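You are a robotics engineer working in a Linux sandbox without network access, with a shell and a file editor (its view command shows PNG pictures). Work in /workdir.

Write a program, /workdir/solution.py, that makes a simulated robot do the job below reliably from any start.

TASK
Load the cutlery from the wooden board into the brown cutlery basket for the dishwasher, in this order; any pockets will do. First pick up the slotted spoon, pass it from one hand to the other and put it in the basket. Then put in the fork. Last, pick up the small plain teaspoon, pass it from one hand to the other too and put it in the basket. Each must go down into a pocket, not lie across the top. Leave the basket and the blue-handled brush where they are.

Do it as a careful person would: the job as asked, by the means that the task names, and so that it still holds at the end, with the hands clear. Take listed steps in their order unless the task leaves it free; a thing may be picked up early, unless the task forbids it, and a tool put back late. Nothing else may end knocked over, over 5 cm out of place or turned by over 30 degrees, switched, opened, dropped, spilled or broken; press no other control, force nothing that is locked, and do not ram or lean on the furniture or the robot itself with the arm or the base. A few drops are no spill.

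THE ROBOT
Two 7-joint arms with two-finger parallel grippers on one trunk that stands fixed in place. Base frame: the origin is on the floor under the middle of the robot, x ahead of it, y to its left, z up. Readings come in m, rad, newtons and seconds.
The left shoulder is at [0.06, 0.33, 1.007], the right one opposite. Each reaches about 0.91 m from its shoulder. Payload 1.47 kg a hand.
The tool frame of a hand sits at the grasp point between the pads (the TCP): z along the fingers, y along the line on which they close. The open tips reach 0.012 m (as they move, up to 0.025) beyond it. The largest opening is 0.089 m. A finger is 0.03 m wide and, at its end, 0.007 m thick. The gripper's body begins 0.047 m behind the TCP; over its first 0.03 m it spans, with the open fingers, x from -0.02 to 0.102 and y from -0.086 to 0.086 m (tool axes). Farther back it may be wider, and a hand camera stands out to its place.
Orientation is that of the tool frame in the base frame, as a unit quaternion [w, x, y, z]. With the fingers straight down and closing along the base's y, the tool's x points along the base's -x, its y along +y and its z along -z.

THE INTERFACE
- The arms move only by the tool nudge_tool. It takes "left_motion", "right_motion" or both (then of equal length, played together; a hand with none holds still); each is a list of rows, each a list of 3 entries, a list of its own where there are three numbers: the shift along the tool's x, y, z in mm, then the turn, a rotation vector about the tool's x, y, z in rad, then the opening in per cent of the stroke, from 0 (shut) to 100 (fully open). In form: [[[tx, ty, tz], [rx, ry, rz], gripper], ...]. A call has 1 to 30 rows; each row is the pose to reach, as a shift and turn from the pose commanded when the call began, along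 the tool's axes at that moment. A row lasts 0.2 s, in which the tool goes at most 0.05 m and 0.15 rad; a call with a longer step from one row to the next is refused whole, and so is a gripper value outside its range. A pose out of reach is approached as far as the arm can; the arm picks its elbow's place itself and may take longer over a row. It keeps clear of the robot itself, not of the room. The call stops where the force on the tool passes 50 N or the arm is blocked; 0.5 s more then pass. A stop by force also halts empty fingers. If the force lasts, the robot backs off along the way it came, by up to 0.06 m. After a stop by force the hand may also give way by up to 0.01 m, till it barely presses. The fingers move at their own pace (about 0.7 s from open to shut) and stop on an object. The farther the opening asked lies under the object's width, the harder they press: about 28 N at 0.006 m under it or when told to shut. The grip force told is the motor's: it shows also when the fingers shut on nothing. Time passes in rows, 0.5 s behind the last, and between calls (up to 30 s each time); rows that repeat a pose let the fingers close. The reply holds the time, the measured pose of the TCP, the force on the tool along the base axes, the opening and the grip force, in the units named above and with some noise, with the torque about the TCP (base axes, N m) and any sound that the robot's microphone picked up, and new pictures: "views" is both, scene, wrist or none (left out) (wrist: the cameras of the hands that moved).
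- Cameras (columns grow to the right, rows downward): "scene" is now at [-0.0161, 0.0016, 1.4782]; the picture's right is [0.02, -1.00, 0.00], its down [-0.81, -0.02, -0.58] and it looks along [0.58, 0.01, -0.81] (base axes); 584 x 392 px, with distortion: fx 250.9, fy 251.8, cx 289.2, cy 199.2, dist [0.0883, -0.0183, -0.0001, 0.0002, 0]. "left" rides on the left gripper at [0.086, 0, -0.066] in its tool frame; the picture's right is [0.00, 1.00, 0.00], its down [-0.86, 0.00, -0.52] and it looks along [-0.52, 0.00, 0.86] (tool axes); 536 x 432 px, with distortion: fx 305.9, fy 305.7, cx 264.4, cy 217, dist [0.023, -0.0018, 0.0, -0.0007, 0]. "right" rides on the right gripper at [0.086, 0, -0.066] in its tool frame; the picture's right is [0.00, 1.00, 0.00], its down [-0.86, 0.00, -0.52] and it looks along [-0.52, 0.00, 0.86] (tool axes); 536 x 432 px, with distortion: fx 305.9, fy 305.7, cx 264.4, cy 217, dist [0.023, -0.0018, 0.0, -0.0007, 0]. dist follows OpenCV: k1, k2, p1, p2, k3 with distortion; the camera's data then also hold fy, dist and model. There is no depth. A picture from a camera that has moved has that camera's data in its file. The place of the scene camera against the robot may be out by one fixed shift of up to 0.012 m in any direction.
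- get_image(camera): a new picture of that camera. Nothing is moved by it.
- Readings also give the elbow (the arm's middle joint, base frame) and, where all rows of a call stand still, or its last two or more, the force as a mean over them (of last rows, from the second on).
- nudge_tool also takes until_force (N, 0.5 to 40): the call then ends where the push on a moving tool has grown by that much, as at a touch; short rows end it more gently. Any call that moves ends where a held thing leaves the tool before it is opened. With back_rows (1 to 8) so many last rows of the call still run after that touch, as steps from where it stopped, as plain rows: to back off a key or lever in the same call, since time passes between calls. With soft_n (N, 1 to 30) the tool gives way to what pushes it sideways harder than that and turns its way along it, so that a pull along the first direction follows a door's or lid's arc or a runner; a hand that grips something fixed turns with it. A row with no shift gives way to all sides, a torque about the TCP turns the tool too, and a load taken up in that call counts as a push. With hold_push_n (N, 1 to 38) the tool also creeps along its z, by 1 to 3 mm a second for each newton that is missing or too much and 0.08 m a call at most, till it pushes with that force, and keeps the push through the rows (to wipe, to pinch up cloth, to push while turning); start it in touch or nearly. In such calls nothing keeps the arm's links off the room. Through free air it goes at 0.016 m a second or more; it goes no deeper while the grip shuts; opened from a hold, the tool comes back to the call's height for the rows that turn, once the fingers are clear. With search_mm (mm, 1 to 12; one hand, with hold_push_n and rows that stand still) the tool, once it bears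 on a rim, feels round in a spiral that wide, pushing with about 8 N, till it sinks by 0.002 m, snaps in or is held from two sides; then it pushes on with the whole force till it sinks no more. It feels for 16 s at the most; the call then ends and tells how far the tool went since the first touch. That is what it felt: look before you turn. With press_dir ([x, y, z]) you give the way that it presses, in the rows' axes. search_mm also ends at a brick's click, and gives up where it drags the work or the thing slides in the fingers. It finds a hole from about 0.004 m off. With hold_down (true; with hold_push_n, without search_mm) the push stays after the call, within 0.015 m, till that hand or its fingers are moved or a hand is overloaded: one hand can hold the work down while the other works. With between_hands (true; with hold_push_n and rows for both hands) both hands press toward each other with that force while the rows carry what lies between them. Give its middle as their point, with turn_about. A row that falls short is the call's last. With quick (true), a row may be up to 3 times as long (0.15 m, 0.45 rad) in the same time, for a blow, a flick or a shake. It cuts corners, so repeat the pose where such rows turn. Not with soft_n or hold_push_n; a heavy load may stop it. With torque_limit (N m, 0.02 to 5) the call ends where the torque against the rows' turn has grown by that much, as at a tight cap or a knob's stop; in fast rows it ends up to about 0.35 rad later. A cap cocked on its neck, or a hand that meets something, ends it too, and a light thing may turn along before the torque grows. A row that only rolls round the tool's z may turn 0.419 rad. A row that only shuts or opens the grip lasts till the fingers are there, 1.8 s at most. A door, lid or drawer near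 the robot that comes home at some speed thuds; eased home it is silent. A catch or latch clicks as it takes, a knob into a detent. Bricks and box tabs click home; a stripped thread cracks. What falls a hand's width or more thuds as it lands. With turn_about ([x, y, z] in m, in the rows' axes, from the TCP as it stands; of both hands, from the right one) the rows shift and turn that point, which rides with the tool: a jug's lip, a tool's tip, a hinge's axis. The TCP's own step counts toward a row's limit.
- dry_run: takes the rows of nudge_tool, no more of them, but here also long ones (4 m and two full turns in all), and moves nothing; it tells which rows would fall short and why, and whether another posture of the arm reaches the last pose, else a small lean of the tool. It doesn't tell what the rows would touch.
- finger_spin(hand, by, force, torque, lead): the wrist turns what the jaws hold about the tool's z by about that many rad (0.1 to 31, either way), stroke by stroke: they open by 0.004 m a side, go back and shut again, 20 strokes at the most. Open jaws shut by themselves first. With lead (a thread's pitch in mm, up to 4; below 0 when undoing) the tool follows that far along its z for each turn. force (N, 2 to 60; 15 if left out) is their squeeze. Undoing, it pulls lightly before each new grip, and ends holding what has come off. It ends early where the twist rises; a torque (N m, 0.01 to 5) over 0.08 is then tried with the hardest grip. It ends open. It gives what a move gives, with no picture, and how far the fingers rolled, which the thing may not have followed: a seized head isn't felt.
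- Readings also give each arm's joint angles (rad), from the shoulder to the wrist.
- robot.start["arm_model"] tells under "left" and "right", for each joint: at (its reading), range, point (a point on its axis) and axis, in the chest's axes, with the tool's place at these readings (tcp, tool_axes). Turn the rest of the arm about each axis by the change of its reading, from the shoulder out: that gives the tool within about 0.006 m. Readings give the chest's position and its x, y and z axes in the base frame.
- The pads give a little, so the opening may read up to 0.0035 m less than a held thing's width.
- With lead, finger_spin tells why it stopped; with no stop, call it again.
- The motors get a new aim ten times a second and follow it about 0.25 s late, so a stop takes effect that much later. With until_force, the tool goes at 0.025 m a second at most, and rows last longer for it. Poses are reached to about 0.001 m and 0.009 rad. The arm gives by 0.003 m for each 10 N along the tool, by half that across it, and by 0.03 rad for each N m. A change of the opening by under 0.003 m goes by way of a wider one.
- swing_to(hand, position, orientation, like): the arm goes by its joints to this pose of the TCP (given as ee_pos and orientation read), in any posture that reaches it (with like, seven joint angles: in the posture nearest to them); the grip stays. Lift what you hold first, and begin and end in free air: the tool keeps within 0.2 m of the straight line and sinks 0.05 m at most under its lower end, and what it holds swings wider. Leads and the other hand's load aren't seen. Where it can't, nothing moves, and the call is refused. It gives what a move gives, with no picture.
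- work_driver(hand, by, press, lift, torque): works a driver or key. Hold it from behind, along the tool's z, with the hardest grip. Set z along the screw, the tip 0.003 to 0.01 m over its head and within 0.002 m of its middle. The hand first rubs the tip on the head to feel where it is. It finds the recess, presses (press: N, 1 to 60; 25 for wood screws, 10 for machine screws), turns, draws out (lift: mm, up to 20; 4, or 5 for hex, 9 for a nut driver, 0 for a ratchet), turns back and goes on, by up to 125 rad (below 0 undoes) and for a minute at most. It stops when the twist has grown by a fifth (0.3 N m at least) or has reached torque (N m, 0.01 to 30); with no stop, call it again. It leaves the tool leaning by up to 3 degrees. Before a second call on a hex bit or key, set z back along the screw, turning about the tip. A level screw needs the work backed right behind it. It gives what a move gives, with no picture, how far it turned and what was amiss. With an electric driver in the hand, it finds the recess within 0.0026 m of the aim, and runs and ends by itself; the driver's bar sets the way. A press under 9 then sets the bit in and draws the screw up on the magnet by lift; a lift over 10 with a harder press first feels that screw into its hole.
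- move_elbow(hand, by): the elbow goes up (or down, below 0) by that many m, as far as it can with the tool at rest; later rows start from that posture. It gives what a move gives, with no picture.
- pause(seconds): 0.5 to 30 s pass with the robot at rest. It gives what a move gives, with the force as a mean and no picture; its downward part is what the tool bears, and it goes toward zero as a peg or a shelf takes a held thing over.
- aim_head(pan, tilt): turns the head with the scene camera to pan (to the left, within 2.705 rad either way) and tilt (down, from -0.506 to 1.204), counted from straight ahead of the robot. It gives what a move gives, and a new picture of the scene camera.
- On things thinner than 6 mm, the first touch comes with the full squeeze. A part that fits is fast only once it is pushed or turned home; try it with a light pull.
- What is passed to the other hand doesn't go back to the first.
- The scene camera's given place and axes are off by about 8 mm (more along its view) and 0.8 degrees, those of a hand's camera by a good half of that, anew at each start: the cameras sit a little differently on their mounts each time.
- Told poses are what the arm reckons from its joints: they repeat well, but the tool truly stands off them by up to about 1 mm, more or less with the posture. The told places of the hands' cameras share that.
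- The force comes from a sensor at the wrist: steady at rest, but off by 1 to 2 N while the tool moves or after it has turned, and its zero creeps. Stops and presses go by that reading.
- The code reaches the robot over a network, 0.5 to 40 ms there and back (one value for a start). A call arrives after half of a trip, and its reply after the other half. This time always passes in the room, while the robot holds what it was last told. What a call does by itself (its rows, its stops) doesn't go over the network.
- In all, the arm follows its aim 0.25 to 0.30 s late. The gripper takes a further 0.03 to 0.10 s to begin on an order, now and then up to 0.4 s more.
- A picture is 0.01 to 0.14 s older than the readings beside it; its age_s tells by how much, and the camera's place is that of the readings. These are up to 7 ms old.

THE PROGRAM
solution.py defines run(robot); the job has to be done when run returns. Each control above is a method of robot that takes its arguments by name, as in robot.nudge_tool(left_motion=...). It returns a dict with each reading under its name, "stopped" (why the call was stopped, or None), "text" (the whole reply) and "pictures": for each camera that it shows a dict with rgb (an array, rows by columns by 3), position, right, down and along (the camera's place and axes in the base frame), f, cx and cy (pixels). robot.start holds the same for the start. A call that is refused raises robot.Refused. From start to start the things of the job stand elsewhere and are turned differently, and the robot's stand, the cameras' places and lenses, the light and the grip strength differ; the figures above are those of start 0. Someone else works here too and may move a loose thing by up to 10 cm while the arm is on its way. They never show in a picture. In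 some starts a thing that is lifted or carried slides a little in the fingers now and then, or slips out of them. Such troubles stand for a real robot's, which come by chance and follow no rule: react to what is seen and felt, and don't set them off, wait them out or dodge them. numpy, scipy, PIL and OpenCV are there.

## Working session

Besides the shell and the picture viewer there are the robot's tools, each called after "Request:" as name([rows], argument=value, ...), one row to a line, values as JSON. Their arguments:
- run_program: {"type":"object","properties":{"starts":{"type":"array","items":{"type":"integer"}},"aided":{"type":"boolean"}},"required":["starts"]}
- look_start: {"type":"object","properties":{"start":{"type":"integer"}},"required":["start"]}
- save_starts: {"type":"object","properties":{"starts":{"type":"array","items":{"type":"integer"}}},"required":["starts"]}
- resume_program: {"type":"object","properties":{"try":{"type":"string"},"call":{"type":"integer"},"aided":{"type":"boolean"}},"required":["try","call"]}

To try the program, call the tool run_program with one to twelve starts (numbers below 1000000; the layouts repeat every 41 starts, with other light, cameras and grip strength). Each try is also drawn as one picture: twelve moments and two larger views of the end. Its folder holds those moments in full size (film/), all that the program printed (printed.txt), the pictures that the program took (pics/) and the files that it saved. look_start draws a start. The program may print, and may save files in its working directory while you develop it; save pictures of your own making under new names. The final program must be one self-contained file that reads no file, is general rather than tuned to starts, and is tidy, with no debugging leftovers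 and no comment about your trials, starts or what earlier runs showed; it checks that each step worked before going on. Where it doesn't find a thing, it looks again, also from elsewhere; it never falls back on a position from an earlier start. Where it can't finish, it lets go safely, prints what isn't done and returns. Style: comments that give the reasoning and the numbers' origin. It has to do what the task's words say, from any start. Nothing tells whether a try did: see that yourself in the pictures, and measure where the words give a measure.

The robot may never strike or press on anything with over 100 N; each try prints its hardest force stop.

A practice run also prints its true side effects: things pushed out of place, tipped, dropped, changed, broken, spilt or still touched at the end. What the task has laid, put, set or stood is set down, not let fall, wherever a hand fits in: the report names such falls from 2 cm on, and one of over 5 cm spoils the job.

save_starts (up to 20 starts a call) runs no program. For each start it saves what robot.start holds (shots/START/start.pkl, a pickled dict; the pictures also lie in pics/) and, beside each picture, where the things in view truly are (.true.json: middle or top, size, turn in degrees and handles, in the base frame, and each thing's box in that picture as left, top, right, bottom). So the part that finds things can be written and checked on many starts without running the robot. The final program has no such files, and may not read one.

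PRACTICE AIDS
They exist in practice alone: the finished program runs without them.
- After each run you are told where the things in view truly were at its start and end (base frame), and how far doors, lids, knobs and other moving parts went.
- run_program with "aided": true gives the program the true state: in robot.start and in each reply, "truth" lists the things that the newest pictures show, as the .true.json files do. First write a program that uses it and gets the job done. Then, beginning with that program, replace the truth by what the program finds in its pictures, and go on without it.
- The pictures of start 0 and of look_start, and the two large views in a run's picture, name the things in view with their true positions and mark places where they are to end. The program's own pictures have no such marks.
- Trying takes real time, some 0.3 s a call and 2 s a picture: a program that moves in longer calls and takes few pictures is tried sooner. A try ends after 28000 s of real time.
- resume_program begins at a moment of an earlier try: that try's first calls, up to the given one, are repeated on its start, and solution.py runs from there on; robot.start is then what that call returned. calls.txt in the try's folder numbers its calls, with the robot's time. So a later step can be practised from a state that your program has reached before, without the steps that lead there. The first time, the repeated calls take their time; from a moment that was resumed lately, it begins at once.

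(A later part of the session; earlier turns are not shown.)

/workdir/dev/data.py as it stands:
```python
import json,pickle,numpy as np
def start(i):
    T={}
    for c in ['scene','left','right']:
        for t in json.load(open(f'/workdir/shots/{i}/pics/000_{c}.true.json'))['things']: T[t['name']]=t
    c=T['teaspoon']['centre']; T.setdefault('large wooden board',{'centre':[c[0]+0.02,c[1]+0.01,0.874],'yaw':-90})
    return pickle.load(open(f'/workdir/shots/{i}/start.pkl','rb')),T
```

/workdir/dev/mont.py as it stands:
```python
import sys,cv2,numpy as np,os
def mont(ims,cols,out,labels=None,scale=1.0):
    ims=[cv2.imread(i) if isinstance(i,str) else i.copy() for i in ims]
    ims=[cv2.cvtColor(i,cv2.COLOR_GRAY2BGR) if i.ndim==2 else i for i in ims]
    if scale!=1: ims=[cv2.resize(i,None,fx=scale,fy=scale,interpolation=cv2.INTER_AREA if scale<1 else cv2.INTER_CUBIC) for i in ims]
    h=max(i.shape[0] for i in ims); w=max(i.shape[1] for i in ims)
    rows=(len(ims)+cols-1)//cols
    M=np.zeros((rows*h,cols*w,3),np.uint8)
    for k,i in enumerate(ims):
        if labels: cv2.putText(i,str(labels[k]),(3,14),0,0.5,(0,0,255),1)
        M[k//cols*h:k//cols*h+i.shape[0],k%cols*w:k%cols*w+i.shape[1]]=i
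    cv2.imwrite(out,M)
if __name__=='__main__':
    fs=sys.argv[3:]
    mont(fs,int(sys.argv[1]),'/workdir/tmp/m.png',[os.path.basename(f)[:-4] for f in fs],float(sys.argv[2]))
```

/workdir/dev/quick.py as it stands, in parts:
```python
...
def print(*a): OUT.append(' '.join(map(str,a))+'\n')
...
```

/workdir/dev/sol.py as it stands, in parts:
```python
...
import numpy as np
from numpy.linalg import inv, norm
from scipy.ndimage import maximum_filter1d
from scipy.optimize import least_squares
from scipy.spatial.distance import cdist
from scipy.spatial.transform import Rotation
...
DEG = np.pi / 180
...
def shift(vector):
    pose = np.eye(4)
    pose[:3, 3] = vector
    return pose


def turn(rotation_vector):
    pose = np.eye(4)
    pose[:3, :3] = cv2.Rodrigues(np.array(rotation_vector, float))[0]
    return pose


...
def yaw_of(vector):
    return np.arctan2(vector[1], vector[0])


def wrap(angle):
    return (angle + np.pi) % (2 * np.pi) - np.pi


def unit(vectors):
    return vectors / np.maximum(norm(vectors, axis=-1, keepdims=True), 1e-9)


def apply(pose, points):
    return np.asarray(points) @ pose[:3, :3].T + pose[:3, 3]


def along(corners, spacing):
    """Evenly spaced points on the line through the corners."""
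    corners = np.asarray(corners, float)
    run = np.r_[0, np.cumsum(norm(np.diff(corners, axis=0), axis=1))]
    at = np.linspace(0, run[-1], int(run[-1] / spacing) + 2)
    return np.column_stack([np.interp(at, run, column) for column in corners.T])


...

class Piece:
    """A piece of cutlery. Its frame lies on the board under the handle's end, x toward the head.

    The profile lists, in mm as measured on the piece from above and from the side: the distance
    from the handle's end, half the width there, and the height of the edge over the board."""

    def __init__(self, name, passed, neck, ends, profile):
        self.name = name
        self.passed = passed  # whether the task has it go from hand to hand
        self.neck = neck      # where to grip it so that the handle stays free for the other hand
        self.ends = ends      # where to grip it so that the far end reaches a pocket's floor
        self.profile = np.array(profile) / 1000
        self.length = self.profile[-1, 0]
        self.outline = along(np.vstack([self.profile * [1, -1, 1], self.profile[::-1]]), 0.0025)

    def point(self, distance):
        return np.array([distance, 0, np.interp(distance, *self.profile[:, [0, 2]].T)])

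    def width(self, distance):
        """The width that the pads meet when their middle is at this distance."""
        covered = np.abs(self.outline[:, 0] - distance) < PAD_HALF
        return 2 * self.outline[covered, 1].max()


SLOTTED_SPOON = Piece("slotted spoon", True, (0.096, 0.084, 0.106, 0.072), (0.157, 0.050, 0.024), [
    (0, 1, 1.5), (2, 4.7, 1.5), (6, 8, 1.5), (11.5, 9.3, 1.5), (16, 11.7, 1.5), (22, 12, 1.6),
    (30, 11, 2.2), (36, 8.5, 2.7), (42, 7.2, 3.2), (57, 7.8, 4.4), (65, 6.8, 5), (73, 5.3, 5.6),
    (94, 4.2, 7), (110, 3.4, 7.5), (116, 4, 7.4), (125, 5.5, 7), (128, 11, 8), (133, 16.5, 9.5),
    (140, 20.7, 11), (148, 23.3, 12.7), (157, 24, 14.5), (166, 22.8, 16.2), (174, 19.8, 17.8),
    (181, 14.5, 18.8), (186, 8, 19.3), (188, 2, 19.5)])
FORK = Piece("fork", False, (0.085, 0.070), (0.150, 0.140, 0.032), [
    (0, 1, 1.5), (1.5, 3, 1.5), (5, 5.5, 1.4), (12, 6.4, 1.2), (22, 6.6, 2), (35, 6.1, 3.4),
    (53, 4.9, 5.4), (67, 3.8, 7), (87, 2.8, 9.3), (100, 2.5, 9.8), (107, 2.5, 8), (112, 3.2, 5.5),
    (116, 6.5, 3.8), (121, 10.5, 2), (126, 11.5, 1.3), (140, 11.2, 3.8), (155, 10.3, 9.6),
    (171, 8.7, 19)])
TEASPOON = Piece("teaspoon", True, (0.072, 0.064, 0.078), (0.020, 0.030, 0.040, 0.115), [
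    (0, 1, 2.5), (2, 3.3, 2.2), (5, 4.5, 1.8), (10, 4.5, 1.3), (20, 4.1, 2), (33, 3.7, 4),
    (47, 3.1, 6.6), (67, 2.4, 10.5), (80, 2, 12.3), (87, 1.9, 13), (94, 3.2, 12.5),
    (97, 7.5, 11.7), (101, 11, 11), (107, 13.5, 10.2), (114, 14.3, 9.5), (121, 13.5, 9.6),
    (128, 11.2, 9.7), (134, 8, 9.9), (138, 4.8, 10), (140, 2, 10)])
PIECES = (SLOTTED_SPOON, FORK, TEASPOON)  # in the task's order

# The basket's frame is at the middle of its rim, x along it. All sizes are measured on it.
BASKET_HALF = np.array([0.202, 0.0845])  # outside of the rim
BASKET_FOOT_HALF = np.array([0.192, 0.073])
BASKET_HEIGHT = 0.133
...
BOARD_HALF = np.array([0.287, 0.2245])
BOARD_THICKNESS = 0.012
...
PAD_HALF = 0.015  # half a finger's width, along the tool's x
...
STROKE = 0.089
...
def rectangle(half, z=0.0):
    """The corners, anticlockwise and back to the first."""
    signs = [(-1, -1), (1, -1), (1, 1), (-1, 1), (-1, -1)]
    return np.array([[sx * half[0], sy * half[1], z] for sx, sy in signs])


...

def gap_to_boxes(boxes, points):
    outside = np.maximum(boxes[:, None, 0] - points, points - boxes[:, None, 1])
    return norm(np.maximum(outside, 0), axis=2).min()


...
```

```bash
cd /workdir/src && python3 - <<'EOF'
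s=open('20_things.py').read()
a=s.index('class Piece:'); b=s.index('# The basket\'s frame')
s=s[:a]+'''class Piece:
    """A piece of cutlery. Its frame lies on the board under the handle's end, x toward the head.

    The profile is in mm, as measured on the piece from above and from the side: the distance from
    the handle's end, half the width there, the height of the edges, and how far the middle sags
    under them."""

    THICKNESS = 0.0025

    def __init__(self, name, to_pass, necks, ends, profile):
        self.name = name
        self.to_pass = to_pass  # whether the task has it go from hand to hand
        self.necks = necks      # where to grip it so that the handle stays free for the other hand
        self.ends = ends        # where to grip it so that the far end reaches down into a pocket
        self.profile = np.array(profile) / 1000
        self.length = self.profile[-1, 0]
        self.middle = self.point(self.length / 2)
        distance, half, height, sag = along(self.profile, 0.003).T
        # Each cross-section as three points: one edge, the middle, the other edge.
        self.sections = np.stack([np.c_[distance, -half, height],
                                  np.c_[distance, 0 * half, height - sag],
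                                  np.c_[distance, half, height]], axis=1)
        self.points = self.sections[::2].reshape(-1, 3)

    def point(self, distance):
        return np.array([distance, 0, np.interp(distance, *self.profile[:, [0, 2]].T)])

    def outline(self, eye):
        """Its outline, anticlockwise as seen from a point of its own frame."""
        across = unit(np.cross(eye - self.middle, X))
        spread, each = self.sections @ across, np.arange(len(self.sections))
        swell = 0.5 * self.THICKNESS * across[2] * Z
        right = self.sections[each, spread.argmin(axis=1)] - swell
        left = self.sections[each, spread.argmax(axis=1)] + swell
        return [np.vstack([right, left[::-1], right[:1]])]


SLOTTED_SPOON = Piece("slotted spoon", True, (0.096, 0.084, 0.106, 0.072), (0.157, 0.050, 0.024), [
    (0, 1, 1.5, 0), (2, 4.7, 1.5, 0), (6, 8, 1.5, 0), (11.5, 9.3, 1.5, 0), (16, 11.7, 1.5, 0),
    (22, 12, 1.6, 0), (30, 11, 2.2, 0), (36, 8.5, 2.7, 0), (42, 7.2, 3.2, 0), (57, 7.8, 4.4, 0),
    (65, 6.8, 5, 0), (73, 5.3, 5.6, 0), (94, 4.2, 7, 0), (110, 3.4, 7.5, 0), (116, 4, 7.4, 0),
    (125, 5.5, 7, 0), (128, 11, 8, 4), (133, 16.5, 9.5, 7), (140, 20.7, 11, 10),
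    (148, 23.3, 12.7, 12), (157, 24, 14.5, 13), (166, 22.8, 16.2, 12), (174, 19.8, 17.8, 10),
    (181, 14.5, 18.8, 7), (186, 8, 19.3, 3), (188, 2, 19.5, 0)])
FORK = Piece("fork", False, (0.085, 0.070), (0.150, 0.140, 0.032), [
    (0, 1, 1.5, 0), (1.5, 3, 1.5, 0), (5, 5.5, 1.4, 0), (12, 6.4, 1.2, 0), (22, 6.6, 2, 0),
    (35, 6.1, 3.4, 0), (53, 4.9, 5.4, 0), (67, 3.8, 7, 0), (87, 2.8, 9.3, 0), (100, 2.5, 9.8, 0),
    (107, 2.5, 8, 0), (112, 3.2, 5.5, 0), (116, 6.5, 3.8, 0), (121, 10.5, 2, 0),
    (126, 11.5, 1.3, 0), (140, 11.2, 3.8, 0), (155, 10.3, 9.6, 0), (171, 8.7, 19, 0)])
TEASPOON = Piece("teaspoon", True, (0.072, 0.064, 0.078), (0.034, 0.024, 0.044, 0.115), [
    (0, 1, 2.5, 0), (2, 3.3, 2.2, 0), (5, 4.5, 1.8, 0), (10, 4.5, 1.3, 0), (20, 4.1, 2, 0),
    (33, 3.7, 4, 0), (47, 3.1, 6.6, 0), (67, 2.4, 10.5, 0), (80, 2, 12.3, 0), (87, 1.9, 13, 0),
    (94, 3.2, 12.5, 0), (97, 7.5, 11.7, 4), (101, 11, 11, 7), (107, 13.5, 10.2, 8.5),
    (114, 14.3, 9.5, 9), (121, 13.5, 9.6, 8.5), (128, 11.2, 9.7, 7), (134, 8, 9.9, 5),
    (138, 4.8, 10, 2), (140, 2, 10, 0)])
PIECES = (SLOTTED_SPOON, FORK, TEASPOON)  # in the task's order

'''+s[b:]
s=s.replace('''def gap_to_boxes''','''def finger_outlines():
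    """The edges of the fully open pads that the hand's camera sees against the background."""
    inner, outer, tip, root = STROKE / 2, STROKE / 2 + 0.0065, 0.012, -0.02
    edges = np.array([[(-PAD_HALF, inner, root), (-PAD_HALF, inner, tip - 0.004)],
                      [(0.004 - PAD_HALF, inner, tip - 0.0005), (PAD_HALF - 0.004, inner, tip - 0.0005)],
                      [(PAD_HALF - 0.001, inner + 0.002, tip - 0.0005), (PAD_HALF - 0.001, outer, tip - 0.0005)],
                      [(PAD_HALF, outer, tip - 0.004), (PAD_HALF, outer, -0.005)]])
    return [along(edge, 0.001) for edge in [*edges, *edges[:, ::-1] * [1, -1, 1]]]


def gap_to_boxes''',1)
open('20_things.py','w').write(s)
s=open('10_geometry.py').read()
s=s.replace("from scipy.optimize import least_squares\n","")
open('10_geometry.py','w').write(s)
EOF
cat > 30_vision.py <<'EOF'
# ------------------------------------------------------------------------------------------
# Seeing. Colours give a map, from 0 to 1, of where a kind of thing is in a picture (NaN where
# the picture cannot tell). A known outline is searched for in that map and then fitted to it.
# ------------------------------------------------------------------------------------------

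def ramp(values, zero, one):
    return np.clip((values - zero) / (one - zero), 0, 1)


def blurred(image, sigma):
    return cv2.GaussianBlur(np.float32(image), (0, 0), sigma)


def colour_cast(rgb):
    """A camera's tint, from the commonest hue of what is bright and nearly grey in its picture."""
    pixels = blurred(rgb, 1.5).reshape(-1, 3)
    pixels = pixels[(pixels.min(axis=1) > 60) & (pixels.max(axis=1) < 250)]
    warmth = np.log(pixels[:, 0] / pixels[:, 2])
    counts, edges = np.histogram(warmth, 26, (-0.3, 0.22))  # wood is 0.5 warmer than grey
    grey = pixels[np.abs(warmth - edges[counts.argmax()] - 0.01) < 0.04]
    return np.median(grey / grey[:, 1:2], axis=0) if len(grey) > 500 else np.ones(3)


def surroundings(image, valid, size):
    """The median of the valid pixels within a window this many pixels wide."""
    small, weight = (cv2.resize(np.float32(layer), None, fx=15 / size, fy=15 / size,
                                interpolation=cv2.INTER_AREA) for layer in (image * valid, valid))
    small = np.pad(np.where(weight > 0.5, small / (weight + 1e-6), np.nan), 7,
                   constant_values=np.nan)
    windows = np.sort(sliding_window_view(small, (15, 15)).reshape(*weight.shape, -1))
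    middle = np.isfinite(windows).sum(axis=2, keepdims=True) // 2  # NaN sorts last
    return cv2.resize(np.nan_to_num(np.take_along_axis(windows, middle, 2)), image.shape[::-1])


class Picture:
    def __init__(self, data, pose, cast):
        self.data, self.pose = data, pose
        self.rgb = blurred(data["rgb"] / cast, 0.6)
        self.hidden = np.zeros(self.rgb.shape[:2], bool)  # by the camera's own hand

    def project(self, points):
        return project(self.data, apply(inv(self.pose), points))

    def covered_by(self, points, margin=0):
        """The pixels within the points' convex hull, widened by so many pixels."""
        mask = np.zeros(self.hidden.shape, np.uint8)
        hull = cv2.convexHull(np.int32(np.round(self.project(points))))
        cv2.fillConvexPoly(mask, hull, 1)
        return cv2.dilate(mask, np.ones((2 * margin + 1,) * 2)) > 0

    def seen(self, evidence):
        return np.float32(np.where(self.hidden, np.nan, evidence))

    def _hues(self):
        red, green, blue = np.moveaxis(np.log(blurred(self.rgb, 0.8) + 3), 2, 0)
        return red - green, green - blue

    # Measured with the tint removed: log(red / green) is 0.18 on wood and basket alike, and
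    # log(green / blue) 0.34 on wood and 0.19 on the basket. Green reads 120 to 180 on wood,
    # 40 to 70 on the basket's walls and up to 120 on its rim.

    def wood(self):
        redness, yellowness = self._hues()
        return self.seen(ramp(redness + yellowness, 0.1, 0.3) * ramp(self.rgb[..., 1], 70, 100))

    def basket(self):
        redness, yellowness = self._hues()
        woodiness = blurred(self.rgb[..., 1], 1.0) + 200 * (yellowness - redness)
        brown = ramp(redness + yellowness, 0.12, 0.26) * ramp(woodiness, 150, 120)
        # Closing fills the holes in its walls.
        return self.seen(cv2.morphologyEx(np.float32(brown), cv2.MORPH_CLOSE, np.ones((5, 5))))

    def blue(self):
        return self.seen(ramp(sum(self._hues()), -0.3, -0.5))

    def steel(self, board, basket):
        """Steel is grey on the board, and darker or brighter than the counter off it."""
        size = 0.11 * self.data["f"] / (self.pose[2, 3] - board[2, 3])  # twice a spoon's bowl
        board_corners = np.vstack([rectangle(BOARD_HALF), rectangle(BOARD_HALF, -BOARD_THICKNESS)])
        basket_corners = np.vstack([rectangle(BASKET_HALF),
                                    rectangle(BASKET_FOOT_HALF, -BASKET_HEIGHT)])
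        free = ~self.hidden & ~self.covered_by(apply(basket, basket_corners), 3)
        on = free & self.covered_by(apply(board, rectangle(BOARD_HALF - 0.002)))
        off = free & ~self.covered_by(apply(board, board_corners), 3)
        yellow, light = self.rgb[..., 0] - self.rgb[..., 2], self.rgb.mean(axis=2)
        greyness = 1 - yellow / np.maximum(surroundings(yellow, on, size), 25)
        usual = surroundings(light, off, size)
        oddness = np.abs(light - usual) / (0.25 * usual + 25)
        return np.float32(np.clip(np.where(on, greyness, np.where(off, oddness, np.nan)), 0, 1))


def project(lens, points):
    """Pixels of points given in a camera's frame, by OpenCV's lens model."""
    x, y = np.moveaxis(points[..., :2] / np.maximum(points[..., 2:], 0.005), -1, 0)
    k1, k2, p1, p2, k3 = lens.get("dist", np.zeros(5))
    r2 = x * x + y * y
    inside = np.minimum(r2, 4)  # the model holds only about as far as the picture reaches
    stretch = 1 + inside * (k1 + inside * (k2 + inside * k3))
    u = x * stretch + (r2 < 4) * (2 * p1 * x * y + p2 * (r2 + 2 * x * x))
    v = y * stretch + (r2 < 4) * (2 * p2 * x * y + p1 * (r2 + 2 * y * y))
    return np.stack([lens["f"] * u + lens["cx"], lens.get("fy", lens["f"]) * v + lens["cy"]], -1)


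def sample(evidence, pixels):
    return cv2.remap(evidence, np.float32(pixels), None, cv2.INTER_LINEAR, borderValue=np.nan)


def plan_grid(centre, half, spacing):
    """Points of a level plane, rows along y and columns along x."""
    steps = np.arange(-half, half, spacing)
    x, y = np.meshgrid(steps, steps)
    return np.dstack([x, y, 0 * x]) + centre


def search(plan, grid, outline, yaws, edge, count=1):
    """The best places of a closed outline in a map seen from above, as poses of its frame.

    The template is positive inside the outline and negative outside, to about `edge` from it."""
    spacing = grid[0, 1, 0] - grid[0, 0, 0]
    reach = int((norm(outline[:, :2], axis=1).max() + 2.5 * edge) / spacing)
    known = np.isfinite(plan)
    plan = np.nan_to_num(plan)
    plan = known * (plan - blurred(plan, edge / spacing) / (blurred(known, edge / spacing) + 1e-3))
    plan = np.pad(blurred(plan, 0.25 * edge / spacing), reach)
    found = []
    for yaw in yaws:
        shape = np.zeros((2 * reach + 1,) * 2, np.uint8)
        corners = apply(turn(Z * yaw), outline)[:, :2] / spacing + reach
        cv2.fillPoly(shape, [np.int32(16 * corners)], 1, shift=4)
        match = cv2.matchTemplate(plan, np.float32(shape), cv2.TM_CCORR)
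        for _ in range(min(count, 2)):
            _, score, _, (column, row) = cv2.minMaxLoc(match)
            found.append((score, yaw, grid[row, column]))
            cv2.circle(match, (column, row), reach // 3, 0, -1)
    best = []
    for _, yaw, place in sorted(found, key=lambda entry: -entry[0]):
        if all(norm(place - other) > 0.02 or abs(wrap(yaw - angle)) > 0.3 for angle, other in best):
            best.append((yaw, place))
    return [shift(place) @ turn(Z * yaw) for yaw, place in best[:count]]


def edge_contrasts(outline, pose, picture, evidence, offsets):
    """Points of the outline, their outward normals in the picture, and how much the evidence
    falls off across the outline if that is moved outward by each offset (pixels)."""
    lines = [apply(pose, line) for line in outline(apply(inv(pose), picture.pose[:3, 3]))]
    starts, ends = (np.vstack([line[cut] for line in lines]) for cut in (np.s_[:-1], np.s_[1:]))
    a, b = picture.project(starts), picture.project(ends)
    normals = unit(b - a)[:, ::-1] * [-1, 1]
    inner, outer = (sample(evidence, (a + b)[:, None] / 2
                           + normals[:, None] * (offsets + side)[:, None]) for side in (-1.5, 1.5))
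    return (starts + ends) / 2, normals, inner - outer


def agreement(outline, pose, picture, evidence):
    """How much of the outline shows in the evidence, from 0 to 1. A fifth may be hidden."""
    contrast = edge_contrasts(outline, pose, picture, evidence, np.array([-1.0, 0, 1]))[2]
    shown = ramp(contrast.max(axis=1), 0.08, 0.35)
    return np.nansum(shown) / max(np.isfinite(shown).sum(), 0.8 * len(shown))


def fit(outline, pose, views, freedom, pivot=np.zeros(3), reach=12):
    """Move a pose until its outline lies on the edges in the (picture, evidence) views.

    Each point looks up to `reach` pixels along its normal for an edge; then the pose takes a
    least squares step toward those. The freedom is how far it may be expected to be off: along
    (m) and about (rad) the base's axes. Returns the pose and its mean agreement."""
    nudges = [shift(1e-4 * axis) for axis in (X, Y, Z)] + [turn(1e-4 * axis) for axis in (X, Y, Z)]
    freedom = np.array(freedom)
    for span in np.geomspace(reach, 2, 9):
        offsets = np.linspace(-span, span, 2 * int(max(span, 8)) + 1)
        centre = apply(pose, pivot)
        slopes, misses, weights = [], [], []
        for picture, evidence in views:
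            points, normals, contrast = edge_contrasts(outline, pose, picture, evidence, offsets)
            contrast = np.nan_to_num(contrast) * (1 - 0.4 * (offsets / span) ** 2)
            misses.append(offsets[contrast.argmax(axis=1)])
            weights.append(ramp(contrast.max(axis=1), 0.1, 0.4))
            moved = picture.project([apply(nudge, points - centre) + centre for nudge in nudges])
            slopes.append(((moved - picture.project(points)) * normals).sum(axis=2).T / 1e-4)
        slopes, misses, weights = np.vstack(slopes) * freedom, np.hstack(misses), np.hstack(weights)
        step = np.zeros(6)
        for scale in (1.0, 0.5, 0.3):  # points that disagree with the rest lose their say
            say = slopes.T * weights / (1 + ((misses - slopes @ step) / (scale * span)) ** 2) ** 2
            step = np.linalg.solve(say @ slopes + 5 * span**2 * np.eye(6), say @ misses)
        step *= freedom
        pose = shift(centre + step[:3]) @ turn(step[3:]) @ shift(-centre) @ pose
    return pose, np.mean([agreement(outline, pose, *view) for view in views])


def box_outline(half):
    return lambda eye: [along(rectangle(half), 0.008)]


def find_box(picture, evidence, half, top, height, centre, within):
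    """The rough pose of the top of an upright box, and what part of it shows the evidence.

    A place is within the box only if it shows so at both the top's and the foot's height."""
    grid = plan_grid(np.r_[centre[:2], top], within, 0.008)
    plan = np.minimum(*(sample(evidence, picture.project(grid - drop * Z)) for drop in (0, height)))
    pose = search(plan, grid, rectangle(half), np.arange(0, 180, 3) * DEG, half.min())[0]
    inside = (np.abs(apply(inv(pose), grid)[..., :2]) < half).all(axis=2)
    return pose, np.nansum(plan[inside]) * 0.008**2 / (4 * half.prod())


def find_piece(piece, views, centre, within):
    """The piece's pose and its agreement with the views, if it lies about at the centre's level.

    After a fall it may lie face up, face down or on either side, so all four are tried."""
    picture, evidence = views[0]
    grid = plan_grid(centre, within, 0.002)
    plan = sample(evidence, picture.project(grid))
    # One view says little about height and tilt; two or more tell them.
    freedom = (0.02, 0.02, 0.01, 0.15, 0.15, 0.2) if views[1:] else (0.02, 0.02, 0.005, 0.03, 0.03, 0.2)
    fits = []
    for rolls in ((0, np.pi), (np.pi / 2,), (-np.pi / 2,)):
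        rests = [turn(X * roll) @ shift(-piece.middle) for roll in rolls]
        outline = apply(rests[0], piece.outline(apply(inv(rests[0]), 10 * Z))[0])
        for place in search(plan, grid, outline, np.arange(0, 360, 5) * DEG, 0.008, 2 * len(rolls)):
            fits += [fit(piece.outline, place @ rest, views, freedom, piece.middle) for rest in rests]
    return max(fits, key=lambda entry: entry[1])


EOF
sed -i 's/^from numpy.linalg import inv, norm/from numpy.lib.stride_tricks import sliding_window_view\n&/' 10_geometry.py
cd ../dev; cat ../src/[1-4]0* > sol.py; cat > t3.py <<'EOF'
from sol import *
from data import start
from mont import mont
import time
def campose(d):
    P=shift(d['position']); P[:3,:3]=Rotation.from_matrix(np.column_stack([d['right'],d['down'],d['along']])).as_matrix(); return P
def draw(p,outl,pose,im=None,col=(255,0,0)):
    im=np.ascontiguousarray(p.data['rgb']).copy() if im is None else im
    for l in outl(apply(inv(pose),p.pose[:3,3])): cv2.polylines(im,[np.int32(16*p.project(apply(pose,l)))],False,col,1,cv2.LINE_AA,4)
    return im
def ev(e):
    im=cv2.cvtColor(np.uint8(np.nan_to_num(e)*255),cv2.COLOR_GRAY2BGR); im[np.isnan(e)]=(90,30,0); return im
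if __name__=='__main__':
  ims=[]
  for i in range(20):
    s,T=start(i)
    B=shift([*T['large wooden board']['centre'][:2],0.88])@turn(Z*np.pi/2); K=shift([*T['cutlery basket']['centre'][:2],1.001])@turn(Z*(T['cutlery basket']['yaw']+90)*DEG)
    d=s['pictures']['scene']; p=Picture(d,campose(d),colour_cast(d['rgb']))
    t0=time.time()
    b,sb=find_box(p,p.wood(),BOARD_HALF,0.88,0.012,np.array([0.6,0.1]),0.9)
    k,sk=find_box(p,p.basket(),BASKET_FOOT_HALF,1.001,0.133,np.array([0.6,0.1]),0.9)
    e=lambda a,b: (np.round((a-b)[:3,3]*1000).tolist(),round(wrap(2*(yaw_of(a[:,0])-yaw_of(b[:,0])))/2/DEG,1))
    print(i,np.round(colour_cast(d['rgb']),2),'board',*e(b,B),round(sb,2),'basket',*e(k,K),round(sk,2),round(time.time()-t0,2))
    if i in(0,4,8,10,12,18): ims+=[ev(p.wood()),ev(p.basket())]
  mont(ims,4,'../tmp/m.png',scale=0.6)
EOF
python3 t3.py
```

```text
0 [1.03 1.   0.95] board [-2.0, 7.0, 0.0] 0.0 0.81 basket [22.0, 2.0, 0.0] 1.0 0.74 0.42
1 [1.04 1.   1.  ] board [4.0, 20.0, 0.0] 0.0 0.78 basket [21.0, 17.0, 0.0] 4.0 0.87 0.39
2 [1.02 1.   1.  ] board [-22.0, 5.0, 0.0] -6.0 0.73 basket [7.0, -1.0, 0.0] 0.0 0.86 0.43
3 [1.06 1.   0.99] board [12.0, 21.0, 0.0] 0.0 0.77 basket [19.0, 11.0, 0.0] -4.0 0.68 0.4
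4 [0.96 1.   1.09] board [6.0, 6.0, 0.0] 0.0 0.88 basket [46.0, 26.0, 0.0] -4.0 0.75 0.4
5 [1.05 1.   0.97] board [20.0, -10.0, 0.0] 0.0 0.88 basket [19.0, 22.0, 0.0] 1.0 0.81 0.39
6 [1.01 1.   1.  ] board [-4.0, -10.0, 0.0] 0.0 0.8 basket [12.0, 7.0, 0.0] 2.0 0.85 0.41
7 [1.   1.   1.01] board [6.0, 25.0, 0.0] 0.0 0.88 basket [24.0, 29.0, 0.0] -4.0 0.82 0.38
8 [0.96 1.   1.06] board [-4.0, 15.0, 0.0] -6.0 0.71 basket [32.0, 32.0, 0.0] -1.0 0.66 0.38
9 [1. 1. 1.] board [30.0, 5.0, 0.0] 0.0 0.9 basket [39.0, 29.0, 0.0] 1.0 0.68 0.44
10 [1.07 1.   0.96] board [1.0, 10.0, 0.0] 0.0 0.84 basket [14.0, 14.0, 0.0] -5.0 0.8 0.39
11 [0.96 1.   1.06] board [-2.0, 23.0, 0.0] 0.0 0.84 basket [12.0, 9.0, 0.0] 0.0 0.89 0.46
12 [0.9  1.   1.06] board [9.0, 10.0, 0.0] 0.0 0.83 basket [-1.0, 9.0, 0.0] 1.0 0.81 0.41
13 [1.04 1.   0.97] board [-12.0, 6.0, 0.0] 0.0 0.87 basket [-18.0, 19.0, 0.0] -8.0 0.57 0.4
14 [1.03 1.   0.99] board [39.0, 0.0, 0.0] 0.0 0.88 basket [35.0, 25.0, 0.0] 2.0 0.86 0.41
15 [0.99 1.   1.03] board [6.0, 0.0, 0.0] 0.0 0.84 basket [-3.0, -7.0, 0.0] 4.0 0.74 0.4
16 [1.02 1.   1.01] board [15.0, 0.0, 0.0] 0.0 0.89 basket [30.0, 16.0, 0.0] -1.0 0.9 0.4
17 [0.99 1.   1.  ] board [6.0, 16.0, 0.0] 0.0 0.83 basket [24.0, 18.0, 0.0] 0.0 0.74 0.39
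18 [0.99 1.   1.  ] board [12.0, 11.0, 0.0] 0.0 0.86 basket [-11.0, 21.0, 0.0] -8.0 0.35 0.42
19 [0.96 1.   1.02] board [12.0, -8.0, 0.0] 0.0 0.81 basket [29.0, 19.0, 0.0] 6.0 0.82 0.4
```

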